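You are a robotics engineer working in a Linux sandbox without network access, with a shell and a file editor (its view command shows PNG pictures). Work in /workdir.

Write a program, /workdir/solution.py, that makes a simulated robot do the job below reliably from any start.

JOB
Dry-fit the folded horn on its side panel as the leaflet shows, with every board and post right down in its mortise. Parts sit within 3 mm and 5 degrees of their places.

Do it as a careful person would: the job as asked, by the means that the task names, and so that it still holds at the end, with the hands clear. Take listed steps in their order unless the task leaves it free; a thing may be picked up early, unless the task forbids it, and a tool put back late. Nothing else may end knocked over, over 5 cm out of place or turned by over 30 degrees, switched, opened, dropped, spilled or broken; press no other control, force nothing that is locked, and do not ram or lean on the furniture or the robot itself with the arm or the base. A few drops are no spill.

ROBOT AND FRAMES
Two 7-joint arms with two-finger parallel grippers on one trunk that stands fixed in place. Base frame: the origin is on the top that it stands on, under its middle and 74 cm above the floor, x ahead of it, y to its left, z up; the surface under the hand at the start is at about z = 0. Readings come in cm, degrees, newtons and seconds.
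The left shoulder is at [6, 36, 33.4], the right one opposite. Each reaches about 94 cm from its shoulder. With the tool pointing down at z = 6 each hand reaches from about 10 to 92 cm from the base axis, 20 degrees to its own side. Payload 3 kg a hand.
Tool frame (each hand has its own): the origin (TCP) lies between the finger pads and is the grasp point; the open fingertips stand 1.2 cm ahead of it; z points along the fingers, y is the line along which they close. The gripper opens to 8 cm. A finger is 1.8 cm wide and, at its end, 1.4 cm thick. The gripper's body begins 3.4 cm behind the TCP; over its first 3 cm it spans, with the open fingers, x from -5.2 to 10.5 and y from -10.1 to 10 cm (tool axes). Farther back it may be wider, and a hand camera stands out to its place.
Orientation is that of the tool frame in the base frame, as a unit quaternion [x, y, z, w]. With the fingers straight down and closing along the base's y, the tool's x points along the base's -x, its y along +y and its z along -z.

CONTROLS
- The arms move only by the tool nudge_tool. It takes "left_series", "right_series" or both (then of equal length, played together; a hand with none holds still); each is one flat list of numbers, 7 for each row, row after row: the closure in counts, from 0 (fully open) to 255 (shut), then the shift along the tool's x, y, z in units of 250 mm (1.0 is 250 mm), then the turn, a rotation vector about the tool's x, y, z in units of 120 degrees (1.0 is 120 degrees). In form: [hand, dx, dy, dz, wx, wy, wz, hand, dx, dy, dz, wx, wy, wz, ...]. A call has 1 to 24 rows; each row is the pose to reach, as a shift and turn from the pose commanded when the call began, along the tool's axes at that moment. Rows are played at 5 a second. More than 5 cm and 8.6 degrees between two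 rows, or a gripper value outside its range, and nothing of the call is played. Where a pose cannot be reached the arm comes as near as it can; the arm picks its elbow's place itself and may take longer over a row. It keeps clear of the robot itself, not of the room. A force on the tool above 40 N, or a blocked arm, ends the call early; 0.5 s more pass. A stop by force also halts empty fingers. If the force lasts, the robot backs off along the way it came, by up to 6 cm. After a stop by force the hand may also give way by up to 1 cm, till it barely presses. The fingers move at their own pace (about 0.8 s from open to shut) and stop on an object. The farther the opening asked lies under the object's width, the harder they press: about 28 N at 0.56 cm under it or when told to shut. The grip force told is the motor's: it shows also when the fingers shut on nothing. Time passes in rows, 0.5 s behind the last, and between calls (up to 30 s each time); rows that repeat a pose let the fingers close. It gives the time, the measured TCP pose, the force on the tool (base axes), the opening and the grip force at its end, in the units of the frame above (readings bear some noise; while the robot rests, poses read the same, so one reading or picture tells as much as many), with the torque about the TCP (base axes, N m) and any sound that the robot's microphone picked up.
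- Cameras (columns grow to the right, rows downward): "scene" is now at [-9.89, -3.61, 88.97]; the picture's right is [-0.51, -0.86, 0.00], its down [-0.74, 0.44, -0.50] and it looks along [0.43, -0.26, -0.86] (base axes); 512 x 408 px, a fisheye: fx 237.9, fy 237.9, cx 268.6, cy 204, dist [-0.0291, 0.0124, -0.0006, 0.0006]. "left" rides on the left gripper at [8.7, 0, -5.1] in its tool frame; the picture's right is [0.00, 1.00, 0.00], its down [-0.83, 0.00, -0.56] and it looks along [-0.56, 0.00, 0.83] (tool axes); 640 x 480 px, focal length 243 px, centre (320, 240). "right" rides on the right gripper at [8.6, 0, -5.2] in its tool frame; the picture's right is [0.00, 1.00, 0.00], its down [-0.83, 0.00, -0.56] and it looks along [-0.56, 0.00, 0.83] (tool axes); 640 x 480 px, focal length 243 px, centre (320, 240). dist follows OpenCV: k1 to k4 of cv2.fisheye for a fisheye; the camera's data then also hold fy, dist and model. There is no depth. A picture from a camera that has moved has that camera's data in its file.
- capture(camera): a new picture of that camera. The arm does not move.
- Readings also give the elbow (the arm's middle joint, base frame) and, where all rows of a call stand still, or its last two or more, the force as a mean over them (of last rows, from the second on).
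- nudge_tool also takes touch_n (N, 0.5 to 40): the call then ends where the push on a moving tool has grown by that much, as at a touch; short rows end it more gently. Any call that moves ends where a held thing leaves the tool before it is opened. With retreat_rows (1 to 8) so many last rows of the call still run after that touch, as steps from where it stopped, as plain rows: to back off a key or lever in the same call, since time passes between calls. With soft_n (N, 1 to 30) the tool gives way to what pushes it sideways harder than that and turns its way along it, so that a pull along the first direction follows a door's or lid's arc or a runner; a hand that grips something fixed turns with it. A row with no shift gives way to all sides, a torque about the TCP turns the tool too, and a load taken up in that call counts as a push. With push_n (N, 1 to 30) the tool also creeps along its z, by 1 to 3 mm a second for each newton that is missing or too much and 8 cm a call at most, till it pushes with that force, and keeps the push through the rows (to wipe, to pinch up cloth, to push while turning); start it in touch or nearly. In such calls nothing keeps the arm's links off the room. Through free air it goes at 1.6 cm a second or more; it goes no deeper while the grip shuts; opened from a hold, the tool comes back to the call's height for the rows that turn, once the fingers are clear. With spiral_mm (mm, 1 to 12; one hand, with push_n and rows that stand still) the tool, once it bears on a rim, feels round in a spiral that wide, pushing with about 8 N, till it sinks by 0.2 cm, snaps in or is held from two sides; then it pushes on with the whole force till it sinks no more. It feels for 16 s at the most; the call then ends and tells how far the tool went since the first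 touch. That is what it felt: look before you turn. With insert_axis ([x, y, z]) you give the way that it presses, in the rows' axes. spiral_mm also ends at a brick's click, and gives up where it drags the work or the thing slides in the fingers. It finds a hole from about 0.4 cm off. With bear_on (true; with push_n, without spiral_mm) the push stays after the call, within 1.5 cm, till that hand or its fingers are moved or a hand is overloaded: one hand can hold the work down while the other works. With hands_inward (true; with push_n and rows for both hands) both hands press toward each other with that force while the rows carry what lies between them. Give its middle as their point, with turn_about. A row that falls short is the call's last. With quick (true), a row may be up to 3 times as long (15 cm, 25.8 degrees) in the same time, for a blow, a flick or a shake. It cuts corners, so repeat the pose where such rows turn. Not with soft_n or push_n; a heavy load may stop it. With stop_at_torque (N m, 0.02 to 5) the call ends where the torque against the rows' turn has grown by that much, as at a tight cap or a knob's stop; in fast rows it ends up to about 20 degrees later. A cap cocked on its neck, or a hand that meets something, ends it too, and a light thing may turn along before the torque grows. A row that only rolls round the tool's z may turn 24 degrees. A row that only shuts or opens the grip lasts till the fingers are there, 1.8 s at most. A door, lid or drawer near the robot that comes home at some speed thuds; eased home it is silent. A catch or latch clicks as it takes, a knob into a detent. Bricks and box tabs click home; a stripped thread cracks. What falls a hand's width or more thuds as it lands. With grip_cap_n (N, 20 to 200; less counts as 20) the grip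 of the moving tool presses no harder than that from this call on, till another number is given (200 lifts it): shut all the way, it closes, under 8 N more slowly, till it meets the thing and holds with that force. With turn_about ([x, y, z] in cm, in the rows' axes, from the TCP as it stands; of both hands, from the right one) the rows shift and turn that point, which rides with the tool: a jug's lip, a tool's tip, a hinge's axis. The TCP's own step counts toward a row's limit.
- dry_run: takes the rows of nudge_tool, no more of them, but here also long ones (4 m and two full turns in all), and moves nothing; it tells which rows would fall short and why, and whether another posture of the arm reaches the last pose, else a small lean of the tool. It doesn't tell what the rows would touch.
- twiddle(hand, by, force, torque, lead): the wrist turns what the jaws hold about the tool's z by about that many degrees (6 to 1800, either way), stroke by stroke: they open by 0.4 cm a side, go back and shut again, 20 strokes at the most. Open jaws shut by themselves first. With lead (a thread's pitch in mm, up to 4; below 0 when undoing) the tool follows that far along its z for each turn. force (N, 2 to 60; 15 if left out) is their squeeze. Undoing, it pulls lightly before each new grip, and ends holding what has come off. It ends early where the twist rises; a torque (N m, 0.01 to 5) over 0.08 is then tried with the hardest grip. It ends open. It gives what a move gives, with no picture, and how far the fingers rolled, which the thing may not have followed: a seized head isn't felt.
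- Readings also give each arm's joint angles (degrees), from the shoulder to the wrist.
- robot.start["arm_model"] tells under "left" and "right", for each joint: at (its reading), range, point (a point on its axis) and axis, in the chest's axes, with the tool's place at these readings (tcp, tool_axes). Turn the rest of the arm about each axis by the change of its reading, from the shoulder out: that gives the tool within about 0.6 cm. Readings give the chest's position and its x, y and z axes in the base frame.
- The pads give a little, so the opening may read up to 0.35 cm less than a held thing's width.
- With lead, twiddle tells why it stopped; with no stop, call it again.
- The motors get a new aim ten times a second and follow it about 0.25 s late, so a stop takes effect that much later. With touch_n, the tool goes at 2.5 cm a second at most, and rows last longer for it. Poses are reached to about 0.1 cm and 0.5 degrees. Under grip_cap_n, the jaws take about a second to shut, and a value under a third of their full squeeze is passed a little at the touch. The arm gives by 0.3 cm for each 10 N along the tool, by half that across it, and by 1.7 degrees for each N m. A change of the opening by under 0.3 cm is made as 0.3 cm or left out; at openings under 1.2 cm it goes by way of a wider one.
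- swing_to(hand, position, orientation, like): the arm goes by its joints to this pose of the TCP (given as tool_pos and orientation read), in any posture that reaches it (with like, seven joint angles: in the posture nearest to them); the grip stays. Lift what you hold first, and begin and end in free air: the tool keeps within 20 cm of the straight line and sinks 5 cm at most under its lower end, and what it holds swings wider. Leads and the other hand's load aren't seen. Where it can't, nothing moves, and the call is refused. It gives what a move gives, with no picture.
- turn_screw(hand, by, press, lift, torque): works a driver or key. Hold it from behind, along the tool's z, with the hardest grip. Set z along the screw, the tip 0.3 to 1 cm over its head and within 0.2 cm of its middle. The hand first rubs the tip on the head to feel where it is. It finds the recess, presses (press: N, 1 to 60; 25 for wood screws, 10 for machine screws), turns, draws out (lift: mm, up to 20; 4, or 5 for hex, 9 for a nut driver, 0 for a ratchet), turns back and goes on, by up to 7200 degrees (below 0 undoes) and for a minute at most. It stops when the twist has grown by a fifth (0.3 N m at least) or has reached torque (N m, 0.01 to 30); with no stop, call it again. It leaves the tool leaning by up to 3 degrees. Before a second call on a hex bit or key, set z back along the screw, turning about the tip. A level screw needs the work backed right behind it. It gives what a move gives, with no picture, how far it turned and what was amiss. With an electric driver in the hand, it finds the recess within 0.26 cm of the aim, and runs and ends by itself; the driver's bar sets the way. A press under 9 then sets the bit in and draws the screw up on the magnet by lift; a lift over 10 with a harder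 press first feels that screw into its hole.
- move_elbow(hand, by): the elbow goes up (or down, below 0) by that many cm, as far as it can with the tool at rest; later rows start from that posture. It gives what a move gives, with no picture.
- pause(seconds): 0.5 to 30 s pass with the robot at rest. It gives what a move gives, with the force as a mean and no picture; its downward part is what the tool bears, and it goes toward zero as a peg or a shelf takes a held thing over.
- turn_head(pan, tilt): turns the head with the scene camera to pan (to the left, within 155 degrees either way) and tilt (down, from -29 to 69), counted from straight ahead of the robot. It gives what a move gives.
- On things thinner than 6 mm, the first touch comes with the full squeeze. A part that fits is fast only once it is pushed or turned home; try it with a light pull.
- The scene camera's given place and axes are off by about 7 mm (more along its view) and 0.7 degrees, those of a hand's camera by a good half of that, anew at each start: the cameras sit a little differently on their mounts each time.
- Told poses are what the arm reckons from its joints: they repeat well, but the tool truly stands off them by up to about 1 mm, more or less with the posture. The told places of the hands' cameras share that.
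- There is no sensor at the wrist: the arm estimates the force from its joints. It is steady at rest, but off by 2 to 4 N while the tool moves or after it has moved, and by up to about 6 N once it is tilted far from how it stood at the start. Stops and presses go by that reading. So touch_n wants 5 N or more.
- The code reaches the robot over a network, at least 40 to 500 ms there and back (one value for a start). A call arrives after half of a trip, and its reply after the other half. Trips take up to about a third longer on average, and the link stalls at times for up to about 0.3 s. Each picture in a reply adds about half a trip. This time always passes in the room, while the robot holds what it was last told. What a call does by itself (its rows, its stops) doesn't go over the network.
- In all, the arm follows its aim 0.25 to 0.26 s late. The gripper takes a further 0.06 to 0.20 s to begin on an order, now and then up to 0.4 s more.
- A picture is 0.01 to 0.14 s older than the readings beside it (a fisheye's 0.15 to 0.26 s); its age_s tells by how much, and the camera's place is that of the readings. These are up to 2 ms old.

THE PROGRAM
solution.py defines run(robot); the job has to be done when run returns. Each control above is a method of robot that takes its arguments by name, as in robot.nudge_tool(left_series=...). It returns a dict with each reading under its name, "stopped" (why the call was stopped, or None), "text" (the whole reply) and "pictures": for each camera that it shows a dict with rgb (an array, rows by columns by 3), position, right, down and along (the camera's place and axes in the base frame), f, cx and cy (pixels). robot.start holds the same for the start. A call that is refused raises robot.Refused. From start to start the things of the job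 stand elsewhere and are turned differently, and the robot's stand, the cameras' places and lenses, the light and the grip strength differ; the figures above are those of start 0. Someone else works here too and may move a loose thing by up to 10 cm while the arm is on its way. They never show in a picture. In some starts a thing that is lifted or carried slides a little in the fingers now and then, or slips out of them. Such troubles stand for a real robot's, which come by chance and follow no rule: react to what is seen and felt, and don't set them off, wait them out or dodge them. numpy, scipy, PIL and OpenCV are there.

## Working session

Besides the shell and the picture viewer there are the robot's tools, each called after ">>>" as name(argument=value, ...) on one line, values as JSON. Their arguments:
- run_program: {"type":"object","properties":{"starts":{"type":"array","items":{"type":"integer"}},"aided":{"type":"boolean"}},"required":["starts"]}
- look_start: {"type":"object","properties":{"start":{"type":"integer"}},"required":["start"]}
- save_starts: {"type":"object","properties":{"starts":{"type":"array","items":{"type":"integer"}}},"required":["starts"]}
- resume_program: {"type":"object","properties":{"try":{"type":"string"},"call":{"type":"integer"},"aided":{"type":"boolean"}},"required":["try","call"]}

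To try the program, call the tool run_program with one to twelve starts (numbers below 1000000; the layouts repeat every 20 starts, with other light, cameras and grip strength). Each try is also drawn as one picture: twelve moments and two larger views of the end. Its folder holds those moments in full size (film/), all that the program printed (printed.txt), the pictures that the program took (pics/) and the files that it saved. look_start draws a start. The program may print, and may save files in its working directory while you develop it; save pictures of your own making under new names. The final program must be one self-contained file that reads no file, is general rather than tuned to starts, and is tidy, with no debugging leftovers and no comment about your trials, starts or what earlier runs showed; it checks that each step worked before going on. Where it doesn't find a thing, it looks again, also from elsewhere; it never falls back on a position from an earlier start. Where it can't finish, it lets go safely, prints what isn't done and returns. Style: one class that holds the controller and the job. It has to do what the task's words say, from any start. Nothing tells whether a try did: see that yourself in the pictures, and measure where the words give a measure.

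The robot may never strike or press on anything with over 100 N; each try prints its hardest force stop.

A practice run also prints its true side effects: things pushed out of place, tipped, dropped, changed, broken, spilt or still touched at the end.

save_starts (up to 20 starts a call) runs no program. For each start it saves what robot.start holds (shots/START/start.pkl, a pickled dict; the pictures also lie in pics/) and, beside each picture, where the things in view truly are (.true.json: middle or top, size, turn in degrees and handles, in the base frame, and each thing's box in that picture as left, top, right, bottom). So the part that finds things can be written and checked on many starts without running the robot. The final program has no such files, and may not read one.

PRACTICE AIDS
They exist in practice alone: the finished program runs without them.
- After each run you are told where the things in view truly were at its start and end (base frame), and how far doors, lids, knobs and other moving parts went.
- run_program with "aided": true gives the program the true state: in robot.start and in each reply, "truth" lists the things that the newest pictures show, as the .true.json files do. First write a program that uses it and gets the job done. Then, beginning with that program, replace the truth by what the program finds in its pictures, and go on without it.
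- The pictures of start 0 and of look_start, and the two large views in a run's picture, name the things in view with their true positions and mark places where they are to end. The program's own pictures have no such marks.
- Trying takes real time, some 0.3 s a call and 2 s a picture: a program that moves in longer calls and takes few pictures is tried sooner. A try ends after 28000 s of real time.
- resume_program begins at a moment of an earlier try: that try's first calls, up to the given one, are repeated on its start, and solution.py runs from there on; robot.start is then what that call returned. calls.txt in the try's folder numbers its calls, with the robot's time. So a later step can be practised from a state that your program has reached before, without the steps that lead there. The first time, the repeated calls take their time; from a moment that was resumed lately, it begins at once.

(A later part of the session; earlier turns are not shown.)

```bash
cd /workdir/dev; sed -n 1,420p sol.py
```

```text
"""Dry-fit the folded horn: set eight boards and two posts into the mortises of the side panel.

Lengths are in cm and angles in degrees; poses are 4 x 4 matrices. The panel's frame lies in the
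middle of its top, x toward the spine's mortise. A part's frame lies in the middle of its foot,
x along the board and z up.
"""
import contextlib
import dataclasses
import functools
import itertools
from collections import Counter
from types import SimpleNamespace

import cv2
import numpy as np
from numpy.linalg import inv, norm
from scipy.optimize import least_squares
from scipy.spatial import KDTree
from scipy.spatial.transform import Rotation

PANEL_SIZE = (22.0, 30.0, 1.5)
HEIGHT, THICKNESS, TENON, SHOULDER = 8.7, 0.9, 0.6, 2.0
POST_RADIUS, PIN_RADIUS = 0.9, 0.475
# Shading makes a lying post look slimmer by this much on each side.
SHADED_FLANK = 0.09
BAFFLE_HOLE = (5.4, 2.4)
RACK_FLOOR = -0.9
BACK_WALL, SIDE_WALL = 36.0, -50.0
# The racks, the panel and the tray beside the kit: middle, half size and height over the panel's top.
PLATFORMS = (((0, 28), (14, 7.5), -0.3), ((0, -28), (14, 7.5), -0.3), ((0, 0), (11, 15), 0.0), ((0, 64), (14, 20), 1.5))
LENGTHS = {"spine": 26.6, "long divider": 16.4, "medium divider": 14.0, "short divider": 11.5,
           "deflector": 7.6, "post": 0.0, "baffle": 18.0, "end board": 20.6}
# The leaflet's steps in their order: the part and its mortise on the panel (x, y, turn).
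STEPS = (
    ("spine", (9.85, 0.0, 90.0)),
    ("long divider", (-1.11, 5.95, 0.0)),
    ("medium divider", (2.26, 2.10, 5.0)),
    ("short divider", (-3.52, -3.57, 5.0)),
    ("deflector", (6.10, -10.10, 45.0)),
    ("post", (3.5, 9.9, 0.0)),
    ("post", (-5.5, -9.0, 0.0)),
    ("baffle", (-9.85, 4.32, 90.0)),
    ("end board", (0.0, 13.85, 0.0)),
    ("end board", (0.0, -13.85, 0.0)),
)

HANDS = ("right", "left")
MIDDLE = np.array([[1, 0, 0, 0], [0, 1, 0, 0], [0, 0, 1, HEIGHT / 2], [0, 0, 0, 1.0]])
SQUARE = np.array([(-1, -1, 0), (1, -1, 0), (1, 1, 0), (-1, 1, 0)])
ROLLS = np.tile(np.eye(4), (49, 1, 1))
ROLLS[:, :3, :3] = Rotation.from_euler("x", np.linspace(-120, 120, 49)[:, None], degrees=True).as_matrix()
DOWN = np.diag([-1.0, 1.0, -1.0, 1.0])
GRIPPER = np.array([(0, -10, -3.4), (0, 10, -3.4), (10.5, 0, -3.4), (-5.2, 0, -3.4)])
UNDERSIDE = np.array([(x, y, -3.4) for x in np.arange(-5.2, 10.5, 0.4) for y in np.arange(-10.2, 10.3, 0.6)
                      if abs(x) < 2.5 or abs(y) < 2.0])
BODY = np.vstack([UNDERSIDE - (0, 0, back) for back in (0, 1.5, 3, 4.5, 6)])
FINGERS = np.array([(x, share * back, z) for x in (-1.1, 0, 1.1) for share in (-1, -0.65, -0.3, 0.3, 0.65, 1)
                    for z, back in ((1.2, 1.4), (-0.45, 1.7), (-1.3, 2.05), (-2.1, 2.4), (-2.6, 2.4))])
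PARK_AZIMUTH = {"right": 0.0, "left": 40.0}
PARK_RADIUS, PARK_HEIGHT = 40.0, {"right": 62.0, "left": 40.0}
GRIP_DEPTHS = (2.7, 2.3, 1.9, 1.5)
FINGER_GAPS = (0.6, 0.4, 0.22)
CARRY_HEIGHT = 19.5
SLIDE_ROOM = 3.6
FULL_OPENING = 8.0
HAND_OVER_HEIGHT = 38.0
# Where the tool looks down from (ahead, aside, height, tilt): stations for a first look, and others for a second.
STATIONS = (((6, 0, 25, 25), (3, 7, 22, 25), (3, -7, 22, 25), (-3, 0, 24, 15)),
            ((9, 5, 19, 25), (9, -5, 19, 25), (0, -5, 20, 10), (0, 5, 20, 10)))
# Offsets (along, across) at which a tenon is tried in its mortise, one after the other.
TRIALS = ((0, 0), (0.2, 0), (-0.2, 0), (0.1, 0.18), (-0.1, -0.18), (0.1, -0.18), (-0.1, 0.18), (0.4, 0), (-0.4, 0),
          (0, 0.36), (0, -0.36), (0.3, 0.18), (-0.3, -0.18), (0.3, -0.18), (-0.3, 0.18), (0.6, 0), (-0.6, 0))
MOST_MOVES = 70


class Unfinished(Exception):
    """The job cannot be brought to its end."""


class Astray(Exception):
    """A part is not where it was taken to be."""


@dataclasses.dataclass(eq=False)
class Part:
    """A board or post: it stands in the mortise of step `seat`, stands in a rack, or has strayed.

    For the baffle, `opening` tells toward which end of its x axis the opening lies, once that is known.
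    """
    name: str
    pose: np.ndarray
    seat: int = None
    stray: bool = True
    opening: int = 0


def frame(x=0.0, y=0.0, z=0.0, yaw=0.0, pitch=0.0, roll=0.0):
    pose = np.eye(4)
    pose[:3, :3] = Rotation.from_euler("ZYX", [yaw, pitch, roll], degrees=True).as_matrix()
    pose[:3, 3] = x, y, z
    return pose


def numbers(pose):
    """The inverse of frame()."""
    return np.r_[pose[:3, 3], Rotation.from_matrix(pose[:3, :3]).as_euler("ZYX", degrees=True)]


def twist(pose):
    return np.r_[pose[:3, 3], Rotation.from_matrix(pose[:3, :3]).as_rotvec(degrees=True)]


def apply(pose, points):
    return np.asarray(points, float) @ pose[:3, :3].T + pose[:3, 3]


def raised(pose, by, way=(0, 0, 1)):
    return frame(*np.multiply(way, by)) @ pose


def at_height(pose, z):
    return raised(pose, z - pose[2, 3])


def aloft(pose):
    return at_height(pose, max(CARRY_HEIGHT, pose[2, 3]))


def turned(pose, *change):
    """A part's pose after a shift and turn of its middle."""
    return pose @ MIDDLE @ frame(*change) @ inv(MIDDLE)


def lean(pose):
    return np.degrees(np.arccos(min(1, abs(pose[2, 2]))))


class HornFitter:
    def __init__(self, robot):
        self.robot = robot
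        self.reading = robot.start
        self.aim = {hand: self.tool(hand) for hand in HANDS}
        self.opening = dict.fromkeys(HANDS, FULL_OPENING)
        self.parked = dict.fromkeys(HANDS, False)
        self.mount = {hand: inv(self.tool(hand)) @ self.told_pose(robot.start["pictures"][hand]) for hand in HANDS}
        self.panel = {}
        self.parts, self.slots, self.tried = [], [], []
        self.last_feet, self.patience = {}, 1
        self.load = None
        self.arms = {}
        for hand in HANDS:
            model = robot.start["arm_model"][hand]
            chest = np.array(robot.start["chest position"])
            home = np.eye(4)
            home[:3, :3], home[:3, 3] = np.transpose(model["tool_axes"]), chest + model["tcp"]
            axes = np.array(model["axis"])
            self.arms[hand] = SimpleNamespace(
                at=np.array(model["at"]), limits=np.array(model["range"]), home=home,
                points=chest + model["point"], axes=axes / norm(axes, axis=1)[:, None],
                shoulder=(chest + model["point"][0])[:2], sense=np.sign(axes[0, 2]))

    # ---------------------------------------------------------------- reach

    @staticmethod
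    def other(hand):
        return HANDS[hand == HANDS[0]]

    def forward(self, hand, joints):
        """The tool's pose, and each joint's point and axis."""
        arm = self.arms[hand]
        turns = Rotation.from_rotvec(arm.axes * np.radians(joints - arm.at)[:, None]).as_matrix()
        chain, points, axes = np.eye(4), [], []
        for turn, point, axis in zip(turns, arm.points, arm.axes):
            points.append(apply(chain, point))
            axes.append(chain[:3, :3] @ axis)
            link = np.eye(4)
            link[:3, :3], link[:3, 3] = turn, point - turn @ point
            chain = chain @ link
        return chain @ arm.home, np.array(points), np.array(axes)

    def polar(self, hand, position):
        dx, dy = position[:2] - self.arms[hand].shoulder
        return np.hypot(dx, dy), np.degrees(np.arctan2(dy, dx))

    def wrist_roll(self, hand, pose):
        """About where the last joint stands at this pose."""
        arm = self.arms[hand]
        roll = arm.sense * (self.polar(hand, pose[:3, 3])[1] - numbers(pose @ DOWN)[3])
        low = arm.limits[6].mean() - 180
        return (roll - low) % 360 + low

    @staticmethod
    def intrusion(points):
        """How far these points (panel frame) reach into the room kept free before the leaflet and the two walls."""
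        x, y, z = np.transpose(points)
        leaflet = np.min([x - 15.2 - 0.58 * z, 25 - np.abs(y + 3), 27 - z], 0)
        return np.max([leaflet, x - BACK_WALL + 4, SIDE_WALL + 5 - y])

    def elbow_room(self, hand, joints):
        """How much nearer to the side wall the elbow may go from these joint angles."""
        if hand not in self.panel or joints is None:
            return np.inf
        return apply(inv(self.panel[hand]), self.forward(hand, joints)[1][2])[1] - SIDE_WALL - 15.5

    def solve(self, hand, joints, pose, free=slice(None)):
        """The joint angles that give this pose after the least motion of the free joints, or None."""
        joints = np.array(joints, float)
        for _ in range(25):
            tool, points, axes = self.forward(hand, joints)
            turn = Rotation.from_matrix(pose[:3, :3] @ tool[:3, :3].T).as_rotvec()
            error = np.r_[pose[:3, 3] - tool[:3, 3], 30 * turn]
            if norm(error) < 0.03:
                return joints
            jacobian = np.c_[np.cross(axes, tool[:3, 3] - points), 30 * axes].T[:, free]
            step = np.degrees(jacobian.T @ np.linalg.solve(jacobian @ jacobian.T + 0.5 * np.eye(6), error))
            joints[free] += step * min(1, 20 / np.abs(step).max())
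        return None

    def posture(self, hand, pose):
        """The joint angles that give this pose with the elbow tucked in, straight over the arm, or None."""
        azimuth = self.arms[hand].sense * self.polar(hand, pose[:3, 3])[1]
        return self.solve(hand, (azimuth, 0, 0, 140, 0, 40, self.wrist_roll(hand, pose)), pose, [0, 1, 3, 4, 5, 6])

    def reachable(self, hand, pose):
        """Whether the arm gets there with its elbow tucked in, clear of its limits and of what stands around the kit."""
        arm, other = self.arms[hand], self.arms[self.other(hand)]
        outline, wrist = apply(pose, GRIPPER)[:, :2], apply(pose, [(0, 0, -12), (0, 0, -25)])[:, :2]
        if any(norm(points - shoulder, axis=1).min() < room for points, shoulder, room in (
                (outline, arm.shoulder, 13), (outline, other.shoulder, 13), (wrist, other.shoulder, 21.5))):
            return False
        if self.intrusion(apply(inv(self.panel[hand]) @ pose, GRIPPER)) > 0:
            return False
        joints, roll, (low, high) = self.posture(hand, pose), self.wrist_roll(hand, pose), arm.limits[6]
        return bool(joints is not None and 42 < joints[3] < arm.limits[3, 1] - 2.5 and joints[5] > -3 and abs(joints[4]) < 100
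                    and low + 8 < min(roll, joints[6]) and max(roll, joints[6]) < high - 8 and self.elbow_room(hand, joints) > 0)

    def route(self, hand, start, goal, load=None):
        """Poses from start to goal that keep off the shoulder, the leaflet and the wall, and turn the way the wrist can.

        load holds the corners of a carried part, in the tool's frame.
        """
        arm = self.arms[hand]
        a, b = numbers(start @ DOWN), numbers(goal @ DOWN)
        a[3], b[3] = self.wrist_roll(hand, start), self.wrist_roll(hand, goal)
        nearest = min(self.polar(hand, a)[0], self.polar(hand, b)[0]), max(self.polar(hand, a)[0], self.polar(hand, b)[0])
        outline = GRIPPER if load is None else np.vstack([GRIPPER, load])
        count = 1 + int(max(norm(b[:3] - a[:3]) / 2, np.abs(b[3:] - a[3:]).max() / 4))
        poses = []
        for share in np.arange(1, count) / count:
            now = a + (b - a) * share
            radius, azimuth = self.polar(hand, now)
            wanted = min(nearest[0] + 12 * min(share, 1 - share), nearest[1], 36.0)
            now[:2] = arm.shoulder + (now[:2] - arm.shoulder) * max(1, wanted / radius)
            now[3] = azimuth - arm.sense * now[3]
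            pose = frame(*now) @ DOWN
            if hand in self.panel:
                panel = self.panel[hand]
                for _ in range(12 * bool(arm.shoulder[1] - panel[1, 3] < SIDE_WALL + 33)):
                    if self.elbow_room(hand, self.posture(hand, pose)) > 1:
                        break
                    pose[:3, 3] += frame(yaw=azimuth)[:3, 0]
                corners = apply(inv(panel) @ pose, outline)
                excess = (corners[:, 0] - 13.5 - 0.5 * corners[:, 2]).max()
                pose[:3, 3] -= panel[:3, 0] * np.clip(excess, 0, 40 * min(share, 1 - share))
            poses.append(pose)
        return poses + [goal]

    # ---------------------------------------------------------------- motion

    def tool(self, hand):
        pose = np.eye(4)
        pose[:3, :3] = Rotation.from_quat(self.reading[hand + "_orientation"]).as_matrix()
        pose[:3, 3] = self.reading[hand + "_tool_pos"]
        return pose

    def width(self, hand):
        return self.reading[hand + "_width"]

    def holds(self, hand, width):
        return -0.35 < self.width(hand) - width < 0.25

    @staticmethod
    def rows(start, poses, step, turn=7.5):
        """Evenly spaced poses along the way from start through the given ones, `step` cm or `turn` degrees apart at most."""
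        knots = [start] + list(poses)
        legs = [twist(inv(a) @ b) for a, b in zip(knots, knots[1:])]
        ends = np.cumsum([0] + [max(norm(leg[:3]) / step, norm(leg[3:]) / turn, 1e-6) for leg in legs])
        rows = []
        for mark in np.linspace(0, ends[-1], int(np.ceil(ends[-1])) + 1)[1:]:
            index = min(np.searchsorted(ends, mark), len(legs)) - 1
            part = legs[index] * (mark - ends[index]) / (ends[index + 1] - ends[index])
            shift = frame(*part[:3])
            shift[:3, :3] = Rotation.from_rotvec(part[3:], degrees=True).as_matrix()
            rows.append(knots[index] @ shift)
        return rows

    def move(self, hand, poses, step=4.0, rest=1, **options):
        """Take the tool through the poses at `step` cm a row; tell whether it got there unhindered."""
        return self.play(hand, self.rows(self.aim[hand], poses, step) + [poses[-1]] * rest, **options)

    def play(self, hand, rows, **options):
        closure = round(255 * (1 - self.opening[hand] / FULL_OPENING))
        for first in range(0, len(rows), 23):
            batch = rows[first:first + 23]
            series = []
            for row in batch:
                change = twist(inv(self.aim[hand]) @ row)
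                series += [closure, *(change[:3] / 25).tolist(), *(change[3:] / 120).tolist()]
            self.reading = self.robot.nudge_tool(**{hand + "_series": series}, **options)
            self.aim[hand] = batch[-1]
            if self.reading["stopped"] or "out of reach" in self.reading["text"]:
                self.aim[hand] = self.tool(hand)
                return False
        return True

    def grip(self, hand, opening):
        self.opening[hand] = opening
        self.play(hand, [self.aim[hand]] * 3)

    def tuck(self, hand):
        """Bring the elbow back over the arm while the tool stays where it is, in free air."""
        pose = self.aim[hand]
        joints = self.posture(hand, pose)
        if joints is not None and pose[2, 3] > CARRY_HEIGHT - 2:
            with contextlib.suppress(self.robot.Refused):
                self.reading = self.robot.swing_to(hand=hand, position=pose[:3, 3].tolist(), like=joints.tolist(),
                                                   orientation=Rotation.from_matrix(pose[:3, :3]).as_quat().tolist())
                self.aim[hand] = self.tool(hand)

    def rows_before_tuck(self, hand, rows):
        """How many of the rows can be played before the elbow drifts too far aside, or toward the wall."""
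        joints = self.reading[hand + "_joint angles"]
        for count, (previous, row) in enumerate(zip([self.aim[hand]] + rows, rows)):
            drift, joints = abs(joints[2]), self.solve(hand, joints, row)
            if joints is None:
                break
            if previous[2, 3] > CARRY_HEIGHT - 2 and drift > 6 and (abs(joints[2]) > 40 or self.elbow_room(hand, joints) < 0):
                return count
        return len(rows)

    def cruise(self, hand, rows):
        """Play rows through free air, with a halt wherever the elbow has to be tucked in."""
        least = 0
        while rows:
            count = max(least, self.rows_before_tuck(hand, rows))
            if not self.play(hand, rows[:count]):
                return False
            rows, least = rows[count:], 2
            if rows:
                self.tuck(hand)
        return True

    def travel(self, hand, goal, height=0.0, load=None, step=4.0):
        """Go up to `height`, across and down to the goal."""
        start = self.aim[hand]
        over_start, over_goal = (at_height(pose, max(height, pose[2, 3])) for pose in (start, goal))
        poses = [over_start] + self.route(hand, over_start, over_goal, load) + [goal]
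        arrived = self.cruise(hand, self.rows(start, poses, step) + [goal])
        if abs(self.reading[hand + "_joint angles"][2]) > 20:
            self.tuck(hand)
        return arrived

    def park_pose(self, hand, z):
        azimuth = PARK_AZIMUTH[hand]
        return frame(*self.arms[hand].shoulder, z, azimuth) @ frame(PARK_RADIUS) @ DOWN

    def park(self, hand):
        if not self.parked[hand]:
            low = self.park_pose(hand, 34.0)
            start = at_height(self.aim[hand], max(self.aim[hand][2, 3], 22.0 if hand in self.panel else 34.0))
            poses = [start] + self.route(hand, start, low) + [self.park_pose(hand, PARK_HEIGHT[hand])]
            self.cruise(hand, self.rows(self.aim[hand], poses, 4.0))
            if abs(self.reading[hand + "_joint angles"][2]) > 10:
                self.tuck(hand)
            self.parked[hand] = True

    def engage(self, hand):
        """Give this hand the bench to itself."""
        self.park(self.other(hand))
        if self.parked[hand]:
            self.move(hand, [self.park_pose(hand, 34.0)], rest=0)
            self.parked[hand] = False

    # ---------------------------------------------------------------- pictures

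    def look(self, hand):
        return self.view_of(hand, self.robot.capture(camera=hand)["pictures"][hand])

    @staticmethod
    def told_pose(picture):
        pose = np.eye(4)
        axes = np.transpose([picture[key] for key in ("right", "down", "along")])
        pose[:3, :3], pose[:3, 3] = Rotation.from_matrix(axes).as_matrix(), picture["position"]
        return pose

    def view_of(self, hand, picture):
        tool = self.tool(hand)
        image = cv2.GaussianBlur(np.asarray(picture["rgb"], np.float32), (0, 0), 0.6)
        camera = tool @ self.mount[hand]
        return SimpleNamespace(image=image, f=picture["f"], centre=np.array([picture["cx"], picture["cy"]]), tool=tool,
                               camera=camera, eye=inv(self.panel.get(hand, np.eye(4))) @ camera, gap=self.width(hand) / 2)

    @staticmethod
    def project(view, camera, points):
        local = (points - camera[:3, 3]) @ camera[:3, :3]
        return view.centre + view.f * local[..., :2] / np.maximum(local[..., 2:], 1e-3)

    @staticmethod
    def blocked(eye, points, boxes):
        """Which points lie behind one of the boxes (low corner, high corner), seen from the eye."""
        rays = points - eye
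        rays = np.where(np.abs(rays) < 1e-9, 1e-9, rays)
        hidden = np.zeros(points.shape[:-1], bool)
        for low, high in boxes:
            a, b = (np.array(low) - eye) / rays, (np.array(high) - eye) / rays
            enter, leave = np.minimum(a, b).max(-1), np.maximum(a, b).min(-1)
            hidden |= (enter < leave) & (enter < 1) & (leave > 0)
        return hidden

    def in_sight(self, view, camera, points, border=4):
```

```bash
cd /workdir/dev; sed -n 420,800p sol.py
```

```text
    def in_sight(self, view, camera, points, border=4):
        """Which points fall inside the picture and are not behind the gripper."""
        pixels = self.project(view, camera, points)
        size = np.array(view.image.shape[1::-1])
        inside = ((pixels > border) & (pixels < size - 1 - border)).all(-1)
        mount, gap = inv(view.tool) @ view.camera, view.gap
        boxes = [((-2.4, -10.5, -12), (2.4, 10.5, -3.7))]
        for near, far, low, high in ((gap + 0.06, gap + 1.7, -1.2, 1.35), (gap + 0.5, gap + 3.3, -4.5, -0.3)):
            boxes += [((-1.15, near, low), (1.15, far, high)), ((-1.15, -far, low), (1.15, -near, high))]
        return inside & ~self.blocked(mount[:3, 3], apply(mount @ inv(camera), points), boxes)

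    def flatten(self, view, plane, half, pitch):
        """The picture as it falls on a plane, `half` cm to each side at `pitch` cm a pixel, and where it is valid."""
        xs, ys = (np.arange(-reach, reach + pitch / 2, pitch) for reach in half)
        points = np.stack([*np.meshgrid(xs, ys), np.zeros((len(ys), len(xs)))], -1)
        camera = inv(plane) @ view.camera
        pixels = self.project(view, camera, points).astype(np.float32)
        image = cv2.remap(view.image, pixels, None, cv2.INTER_LINEAR, borderMode=cv2.BORDER_REPLICATE)
        return image, self.in_sight(view, camera, points)

    def trace(self, view, camera, edges, reach):
        """Find the model's edges in the picture, up to `reach` pixels from where they are expected.

        A row of edges is a point, the edge's direction and, where known, the way from light to dark.
        """
        edges = edges[self.in_sight(view, camera, edges[:, :3])]
        points = edges[:, :3]
        if not len(points):
            return points, points[:, :2], points[:, :2], np.zeros(0, bool)
        pixels = self.project(view, camera, points)
        along = self.project(view, camera, points + 0.01 * edges[:, 3:6]) - pixels
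        along /= np.maximum(norm(along, axis=1), 1e-9)[:, None]
        across = along[:, ::-1] * (1, -1)
        darkward = np.sign(((self.project(view, camera, points + 0.01 * edges[:, 6:]) - pixels) * across).sum(1))
        offsets = np.arange(-reach - 1, reach + 1.01, 0.5)
        samples = pixels[:, None] + across[:, None] * offsets[:, None]
        profile = sum(cv2.remap(view.image, (samples + side * along[:, None]).astype(np.float32), None,
                                cv2.INTER_CUBIC, borderMode=cv2.BORDER_REPLICATE) for side in (-1, 0, 1)) / 3
        slope = profile[:, 2:] - profile[:, :-2]
        score = np.where(darkward[:, None] == 0, norm(slope, axis=2) / np.sqrt(3), -darkward[:, None] * slope.mean(2))
        index = np.arange(len(points))
        best = 1 + (score[:, 1:-1] * np.exp(-0.25 * (offsets[2:-2] / reach) ** 2)).argmax(1)
        before, peak, after = (score[index, best + k] for k in (-1, 0, 1))
        shift = offsets[best + 1] + 0.25 * np.clip((before - after) / np.minimum(before - 2 * peak + after, -1e-6), -1, 1)
        found = (peak >= before) & (peak >= after) & (peak > 1.5 + 0.02 * profile.mean((1, 2)))
        return points, pixels + across * shift[:, None], across, found

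    def fit(self, views, cameras, model, spread, reaches, start=None, slack=0.8):
        """Adjust parameters till the model's edges lie on the pictures' edges.

        cameras(parameters) gives each view's camera in the model's frame, model(eye) the edges seen from
        there, and spread how far each parameter may plausibly be from zero. Returns the parameters and the
        share of the edges that was found within `slack` pixels of its place.
        """
        spread = np.array(spread, float)
        scaled = np.zeros(len(spread)) if start is None else start / spread

        def misses(scaled):
            return [((self.project(view, camera, points) - pixels) * across).sum(1)[found]
                    for view, camera, (points, pixels, across, found) in zip(views, cameras(scaled * spread), traces)]

        def residuals(scaled):
            errors = np.concatenate(misses(scaled)) / softness
            return np.r_[np.sign(errors) * np.sqrt(np.log1p(errors ** 2)), scaled]

        for reach in reaches:
            softness = max(0.4, reach / 5)
            traces = [self.trace(view, camera, model(camera[:3, 3]), reach)
                      for view, camera in zip(views, cameras(scaled * spread))]
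            scaled = least_squares(residuals, scaled, method="lm", max_nfev=15 * len(spread)).x
        expected = sum(len(trace[0]) for trace in traces)
        return scaled * spread, (np.abs(np.concatenate(misses(scaled))) < slack).sum() / max(expected, 40)

    @staticmethod
    def line(a, b, spacing, darkward=(0, 0, 0), inset=0.15):
        a, b = np.array(a, float), np.array(b, float)
        length = norm(b - a)
        shares = np.linspace(inset / length, 1 - inset / length, max(3, int(length / spacing)))
        return np.c_[a + shares[:, None] * (b - a), np.tile(np.r_[(b - a) / length, darkward], (len(shares), 1))]

    @staticmethod
    def circle(x, y, z, radius, count, darkward=0):
        angles = np.arange(count) * 2 * np.pi / count
        outward = np.c_[np.cos(angles), np.sin(angles), 0 * angles]
        return np.c_[(x, y, z) + radius * outward, np.cross((0, 0, 1), outward), darkward * outward]

    # ---------------------------------------------------------------- the panel

    @staticmethod
    def mortise_corners(name, place, slack=0.025):
        half = LENGTHS[name] / 2 - SHOULDER + slack, THICKNESS / 2 + slack, 0
        return apply(frame(*place[:2], 0, place[2]), SQUARE * half)

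    def panel_edges(self, eye):
        """Where each mortise's lit chamfer meets its wall, the foot of that wall, and the panel's outline."""
        rims = []
        for name, place in STEPS:
            if name == "post":
                rims.append(self.circle(*place[:2], 0, PIN_RADIUS + 0.02, 12, -1))
                continue
            corners = self.mortise_corners(name, place, 0.02)
            for a, b in zip(corners, np.roll(corners, -1, 0)):
                rims.append(self.line(a, b, 0.4, np.cross((0, 0, 1), (b - a) / norm(b - a)), 0.25))
        rims = np.vstack(rims)
        rims[:, 2] = -0.08
        sight = eye - rims[:, :3]
        facing = (sight * rims[:, 6:]).sum(1) / sight[:, 2]
        feet = rims[(facing > 0.012 * eye[2] + 0.15) & (facing < 1.0)]
        feet[:, 2], feet[:, 6:] = -0.58, -feet[:, 6:]
        corners = SQUARE * PANEL_SIZE / 2
        outline = [self.line(a, b, 0.5, inset=3.5) for a, b in zip(corners, np.roll(corners, -1, 0))
                   if np.cross(b - a, eye - a)[2] > 0]
        return np.vstack([rims[facing > -0.6], feet] + outline)

    def match_panel(self, view, guess, reach, turns, lifts=(0.0,), pitch=0.25):
        """The pose near the guess at which the panel best fits the picture's red patch and dark lines, and how well."""
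        half = int(20 / pitch)

        def drawing(outlines, turn):
            canvas = np.zeros((2 * half + 1, 2 * half + 1), np.uint8)
            for corners in outlines:
                pixels = apply(frame(yaw=turn), corners)[:, :2] / pitch + half
                cv2.fillConvexPoly(canvas, np.round(pixels * 16).astype(np.int32), 255, cv2.LINE_AA, 4)
            return cv2.GaussianBlur(canvas.astype(np.float32), (0, 0), 0.25 / pitch)

        mortises = [self.mortise_corners(name, place) for name, place in STEPS if name != "post"]
        patterns = {turn: (drawing(mortises, turn), drawing([SQUARE * PANEL_SIZE / 2], turn)) for turn in turns}
        best = -1.0, guess
        for lift in lifts:
            plane = guess @ frame(z=lift)
            image, valid = self.flatten(view, plane, (reach + half * pitch,) * 2, pitch)
            image = np.log(image + 8)
            size = 2 * int(1.0 / pitch) + 1
            dark = cv2.morphologyEx(image.mean(2), cv2.MORPH_BLACKHAT, np.ones((size, size), np.uint8))
            dark = np.clip(dark, 0, 0.4) * valid
            dark -= cv2.GaussianBlur(dark, (0, 0), 1.5 / pitch)
            red = image[..., 0] - image[..., 1]
            red = np.clip(red - np.median(red[valid]), -0.03, 0.2) * valid
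            grain = np.random.default_rng(0).normal(0, 0.01, dark.shape)
            for turn, pair in patterns.items():
                scores = sum(cv2.matchTemplate(np.float32(cue + grain), pattern, cv2.TM_CCOEFF_NORMED)
                             for cue, pattern in zip((dark, red), pair))
                _, score, _, (column, row) = cv2.minMaxLoc(scores)
                if score > best[0]:
                    best = score, plane @ frame(column * pitch - reach, row * pitch - reach, 0, turn)
        return best

    def find_panel(self):
        """A rough pose of the panel, from high above the bench."""
        bench = frame(40.0, 0.0, PANEL_SIZE[2])
        for hand, ahead, yaw in (("right", 0, 20), ("left", 0, -60), ("right", 8, 20), ("left", 8, -60), ("right", 4, 0)):
            self.engage(hand)
            side = self.arms[hand].shoulder
            self.travel(hand, frame(side[0] + 37 + ahead, side[1], 44, yaw, 15) @ DOWN)
            view = self.look(hand)
            score, panel = self.match_panel(view, bench, 48, range(0, 360, 4), pitch=0.4)
            if score > 0.8:
                return self.match_panel(view, panel, 2, np.arange(-3, 3.1, 1.0))[1]
        raise Unfinished("the side panel was not found")

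    def viewpoint(self, hand, x, y, z, yaw, tilt):
        """The reachable tool pose nearest to this one over the panel, or None."""
        pose = self.panel[hand] @ frame(x, y, z, yaw, tilt) @ DOWN
        radius, azimuth = self.polar(hand, pose[:3, 3])
        outward = frame(yaw=azimuth)[:3, 0] * (1 if radius < 50 else -1)
        for shift, back in itertools.product(range(12), (0, 3, 6)):
            shifted = frame(*outward * shift - self.panel[hand][:3, 0] * back) @ pose
            if self.reachable(hand, shifted):
                return shifted
        return None

    def calibrate(self, hand, rough):
        """Find how this hand's camera sits on its mount, and where this arm has to go to meet the panel."""
        self.engage(hand)
        self.panel[hand] = rough
        self.opening[hand] = FULL_OPENING
        ahead = self.polar(hand, rough[:3, 3])[1] - numbers(rough)[3]
        views, cameras = [], []
        for turn, tilt, forward, aside, z in ((0, 0, -3, -5, 18), (0, 25, 4, 5, 16), (-75, 5, -3, 0, 18), (-35, 20, 3, -4, 17),
                                              (75, 5, -3, 0, 18), (35, 20, 3, 4, 17), (0, 10, 0, 0, 20), (50, 0, -4, 0, 21)):
            if len(views) >= 5:
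                break
            x, y, _ = apply(frame(yaw=ahead + turn), (forward, aside, 0))
            pose = self.viewpoint(hand, x, y, z, ahead + turn, tilt)
            if pose is not None and self.travel(hand, pose):
                view = self.look(hand)
                camera = self.camera_over_panel(view, rough)
                if camera is not None:
                    views.append(view)
                    cameras.append(camera)
        if len(views) < 3 or not self.solve_mount(hand, views, cameras):
            raise Unfinished(f"the {hand} camera did not get a good look at the mortises")

    def camera_over_panel(self, view, rough):
        """The camera's pose in the panel's frame, from one close picture."""
        _, panel = self.match_panel(view, rough, 4, (-1.5, 0.0, 1.5), np.arange(-2.5, 2.6, 0.5), 0.2)
        camera = inv(panel) @ view.camera
        change, share = self.fit([view], lambda p: [frame(*p) @ camera], self.panel_edges, (0.5,) * 3 + (1,) * 3, (6, 4, 2))
        return frame(*change) @ camera if share > 0.5 else None

    def solve_mount(self, hand, views, cameras):
        rough = self.panel[hand]

        def predicted(p):
            return [inv(rough @ frame(*p[6:])) @ view.camera @ frame(*p[:6]) for view in views]

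        def mismatch(p):
            return np.concatenate([twist(inv(a) @ b) * (1, 1, 1, 0.3, 0.3, 0.3) for a, b in zip(predicted(p), cameras)])

        start = least_squares(mismatch, np.zeros(10), loss="soft_l1", f_scale=0.1).x
        p, share = self.fit(views, predicted, self.panel_edges, (1.0,) * 10, (3, 2), start)
        self.mount[hand], self.panel[hand] = self.mount[hand] @ frame(*p[:6]), rough @ frame(*p[6:])
        self.note("calibration", hand, p[:6], numbers(self.panel[hand]), share, len(views))
        return share > 0.5

    def note(self, *items):
        pass

    # ---------------------------------------------------------------- the parts

    @staticmethod
    def solids(name, margin):
        """Boxes that fill a part, grown by the margin."""
        if name == "post":
            body, tenon = np.full(2, POST_RADIUS * 0.72), np.full(2, PIN_RADIUS * 0.72)
        else:
            body = np.array([LENGTHS[name], THICKNESS]) / 2
            tenon = body - (SHOULDER, 0)
        return [(np.r_[-half, low] - margin, np.r_[half, HEIGHT - low] + margin) for half, low in ((body, TENON), (tenon, 0))]

    @staticmethod
    def outline(name, y):
        """The corners of a board's face."""
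        end, step = LENGTHS[name] / 2, LENGTHS[name] / 2 - SHOULDER
        half = [(step, 0), (step, TENON), (end, TENON), (end, HEIGHT - TENON), (step, HEIGHT - TENON), (step, HEIGHT)]
        return np.array([(x, y, z) for x, z in half] + [(-x, y, z) for x, z in half[::-1]])

    def part_edges(self, name, eye, others=(), fallen=False):
        """A part's edges that show from the eye; others holds (name, pose in this part's frame) of what may hide them."""
        shoulder = HEIGHT - TENON
        if name == "post":
            bearing = np.arctan2(eye[1], eye[0]) + np.array([-1, 1]) * np.arccos(min(1, POST_RADIUS / norm(eye[:2])))
            flanks = (POST_RADIUS - SHADED_FLANK * fallen) * np.c_[np.cos(bearing), np.sin(bearing)]
            edges = [self.line((*flank, TENON), (*flank, shoulder), 0.2 - 0.1 * fallen) for flank in flanks if norm(eye[:2]) > 2 * POST_RADIUS]
            for z, radius, count, way in ((HEIGHT - 0.03, PIN_RADIUS, 24, 1), (shoulder - 0.02, POST_RADIUS, 48, 1),
                                          (TENON, POST_RADIUS, 48, -1), (0.03, PIN_RADIUS, 24, -1))[:3 + fallen]:
                ring = self.circle(0, 0, z, radius, count)
                edges.append(ring[(ring[:, :2] @ eye[:2] > radius ** 2) | (way * (eye[2] - z) > 0)])
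        else:
            end, side, edges = LENGTHS[name] / 2, THICKNESS / 2, []
            step = end - SHOULDER
            for y in (-side, side):
                edges.append(self.line((-step, y, HEIGHT - 0.04), (step, y, HEIGHT - 0.04), 0.25))
            for way in (-1, 1):
                edges += [self.line((way * step, y, shoulder - 0.04), (way * end, y, shoulder - 0.04), 0.25) for y in (-side, side)]
                edges += [self.line((way * x, -side, z), (way * x, side, z), 0.06) for x, z in ((step, HEIGHT - 0.02), (end, shoulder - 0.02))]
                edges += [self.line((way * end, y, TENON), (way * end, y, shoulder), 0.4) for y in (-side, side)
                          if (way * eye[0] > end) != (eye[1] / y > 1)]
            if fallen and abs(eye[1]) > 2:
                face = self.outline(name, np.sign(eye[1]) * side)
                edges = edges * bool(eye[2] - HEIGHT > 0.5 * abs(eye[1]))
                edges += [self.line(a, b, 0.25) for a, b in zip(face, np.roll(face, -1, 0))]
        edges = np.vstack(edges)
        hidden = self.blocked(eye, edges[:, :3], self.solids(name, -0.06))
        for other, pose in others:
            hidden |= self.blocked(apply(inv(pose), eye), apply(inv(pose), edges[:, :3]), self.solids(other, 0.1))
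        return edges[~hidden]

    def neighbours(self, part, pose):
        """The names of the other parts near this pose, with their poses in its frame."""
        return [(other.name, inv(pose) @ other.pose) for other in self.parts
                if other is not part and norm(other.pose[:2, 3] - pose[:2, 3]) < 25]

    def out_of_sight(self, view, points, but):
        """Which points (panel frame) a view does not show, for its frame, the gripper or the other parts."""
        hidden = ~self.in_sight(view, view.eye, points)
        for part in self.parts:
            if part is not but:
                hidden |= self.blocked(apply(inv(part.pose), view.eye[:3, 3]), apply(inv(part.pose), points), self.solids(part.name, 0.3))
        return hidden

    def locate(self, part, views, spread, reaches=(5, 3, 2)):
        """A part's pose by its edges in these views, and the share of them that was found."""
        others, fallen = self.neighbours(part, part.pose), bool(lean(part.pose) > 6)
        if part.name == "post" and len(spread) == 6:
            spread = *spread[:3], 0.01, spread[5], spread[5]

        def cameras(p):
            return [inv(turned(part.pose, *p)) @ view.eye for view in views]

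        change, share = self.fit(views, cameras, lambda eye: self.part_edges(part.name, eye, others, fallen), spread, reaches,
                                 slack=1.6 if fallen and part.name == "post" else 0.8)
        return turned(part.pose, *change), share

    @staticmethod
    def prepare(view):
        """Add maps to a view: how strongly an edge of each of eight directions runs by each pixel, and how orange it is."""
        image = np.log(view.image + 20)
        slopes = (cv2.Sobel(image, -1, 1, 0) + 1j * cv2.Sobel(image, -1, 0, 1)) / 8
        slope = np.take_along_axis(slopes, np.abs(slopes).argmax(2)[..., None], 2)[..., 0]
        strength = np.abs(slope) ** 2 / (np.abs(slope) ** 2 + 0.015 ** 2)
        maps = [strength * (np.cos(2 * (np.angle(slope * 1j) - k * np.pi / 8)) > 0.75) for k in range(8)]
        view.edges = np.array([cv2.GaussianBlur(np.float32(one), (0, 0), 1.3) for one in maps])
        tints = -np.diff(image, axis=2)
        view.orange = (tints - np.median(tints, (0, 1))).min(2) > 0.08
        return view

    @staticmethod
    def pixel_index(view, pixels):
        columns, rows = np.moveaxis(np.clip(np.round(pixels), 0, np.array(view.image.shape[1::-1]) - 1).astype(int), -1, 0)
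        return rows, columns

    def support(self, view, starts, ends):
        """The mean edge strength along each of these lines (panel frame)."""
        a, b = (self.project(view, view.eye, points) for points in (starts, ends))
        kinds = np.round(np.arctan2(*np.moveaxis(b - a, -1, 0)[::-1]) * 8 / np.pi).astype(int) % 8
        pixels = a[..., None, :] + (b - a)[..., None, :] * np.linspace(0.05, 0.95, 9)[:, None]
        return view.edges[(kinds[..., None], *self.pixel_index(view, pixels))].mean(-1)

    def orange(self, views, points):
        """The share of the views in which each of these points (panel frame) looks orange."""
        return np.mean([view.orange[self.pixel_index(view, self.project(view, view.eye, points))] for view in views], 0)

    def straight_edges(self, views):
        """Straight edges over the bench that the views agree on and no known part explains: a frame along each, its length and its eye."""
        heights = np.array([(z, z + rise) for z in np.arange(-1.0, 11.0, 0.25) for rise in np.arange(-7, 7.1, 0.25) if -1.1 < z + rise < 14])
        for view in views:
            eye, gray = view.eye[:3, 3], np.uint8(np.clip(view.image[..., :2].mean(2), 0, 255))
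            for pixels in cv2.createLineSegmentDetector(quant=1.0).detect(gray)[0].reshape(-1, 2, 2):
                rays = np.c_[(pixels - view.centre) / view.f, (1, 1)] @ view.eye[:3, :3].T
                if norm(pixels[0] - pixels[1]) < 20 or (rays[:, 2] > -0.65 * norm(rays, axis=1)).any():
                    continue
                ends = eye + rays * ((heights - eye[2]) / rays[:, 2])[..., None]
                scores = np.mean([self.support(other, ends[:, 0], ends[:, 1]) for other in views if other is not view], 0)
                scores -= 0.015 * np.abs(heights[:, 0] - heights[:, 1])
                a, b = ends[scores.argmax()]
                known = any(self.touches(a[None], part, 0.4) and self.touches(b[None], part, 0.4) for part in self.parts)
                if scores.max() > 0.25 and not known and self.in_sight(view, view.eye, np.array([a, b])).any():
                    x, y, z = b - a
                    yield frame(*(a + b) / 2, *np.degrees([np.arctan2(y, x), -np.arctan2(z, np.hypot(x, y))])), norm(b - a), eye

    def board_guesses(self, views, name, edge, length):
        """Poses of a board that has this edge on its tenon, and how well the outline of its face fits the pictures at each."""
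        spare = (LENGTHS[name] - 2 * SHOULDER - length) / 2
        if not -SHOULDER - 0.5 < spare < 0.3 * LENGTHS[name]:
            return [], []
        poses = np.vstack([edge @ ROLLS @ frame(shift, way * THICKNESS / 2, -HEIGHT) for shift in (-spare, 0, spare) for way in (-1, 1)])
        corners = self.outline(name, 0)
        poses = poses[(poses[:, 2, :3] @ corners.T).min(1) + poses[:, 2, 3] > -PANEL_SIZE[2] - 0.5]
        sides = norm(corners - np.roll(corners, -1, 0), axis=1)
        weights, scores = np.sqrt(sides) * (sides > 1), 0
        for view in views:
            near = np.sign((poses[:, :3, 1] * (view.eye[:3, 3] - poses[:, :3, 3])).sum(1))[:, None]
            face = corners @ poses[:, :3, :3].swapaxes(1, 2) + (poses[:, :3, 3] + near * THICKNESS / 2 * poses[:, :3, 1])[:, None]
            scores += self.support(view, face, np.roll(face, -1, 1)) @ weights / weights.sum() / len(views)
        return poses, scores

    def post_guesses(self, views, edge, length, eye):
        """Poses of a post that has this edge for a flank, and how orange it looks at each."""
        spare = (HEIGHT - 2 * TENON - length) / 2
        aside = np.cross(edge[:3, 0], eye - edge[:3, 3])
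        poses = [raised(edge @ frame(shift, pitch=90) @ inv(MIDDLE), way * POST_RADIUS / norm(aside), aside)
                 for shift in (-spare, 0, spare) for way in (-1, 1) if spare > -1]
        return poses, [self.orange(views, apply(pose, self.bulk("post", 0.8))).mean() for pose in poses]

    def rack_guesses(self, views):
        """Parts that may stand under the bright bars and orange spots which all views show at the height of the racks' tops."""
        middle, half, pitch = np.mean([view.eye[:2, 3] for view in views], 0), np.array([30.0, 18.0]), 0.12
        plane = frame(*middle, RACK_FLOOR + HEIGHT - 0.4)
        bars, spots = [], []
        for view in views:
            image, valid = self.flatten(view, view.camera @ inv(view.eye) @ plane, half, pitch)
            image = np.log(image + 8)
            bar = cv2.morphologyEx(image[..., :2].mean(2), cv2.MORPH_TOPHAT, cv2.getStructuringElement(cv2.MORPH_ELLIPSE, (15, 15)))
            spot = image[..., 0] - image[..., 2]
            bars.append(np.where(valid, bar, np.inf))
            spots.append(np.where(valid, spot - np.median(spot[valid]), np.inf))
        for cues, threshold in ((bars, 0.1), (spots, 0.22)):
            mask = (np.min(cues, 0) > threshold) & (np.isfinite(cues).sum(0) > 1)
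            mask = cv2.morphologyEx(mask.astype(np.uint8), cv2.MORPH_OPEN, np.ones((3, 3), np.uint8))
            for contour in cv2.findContours(mask, cv2.RETR_EXTERNAL, cv2.CHAIN_APPROX_NONE)[0]:
```

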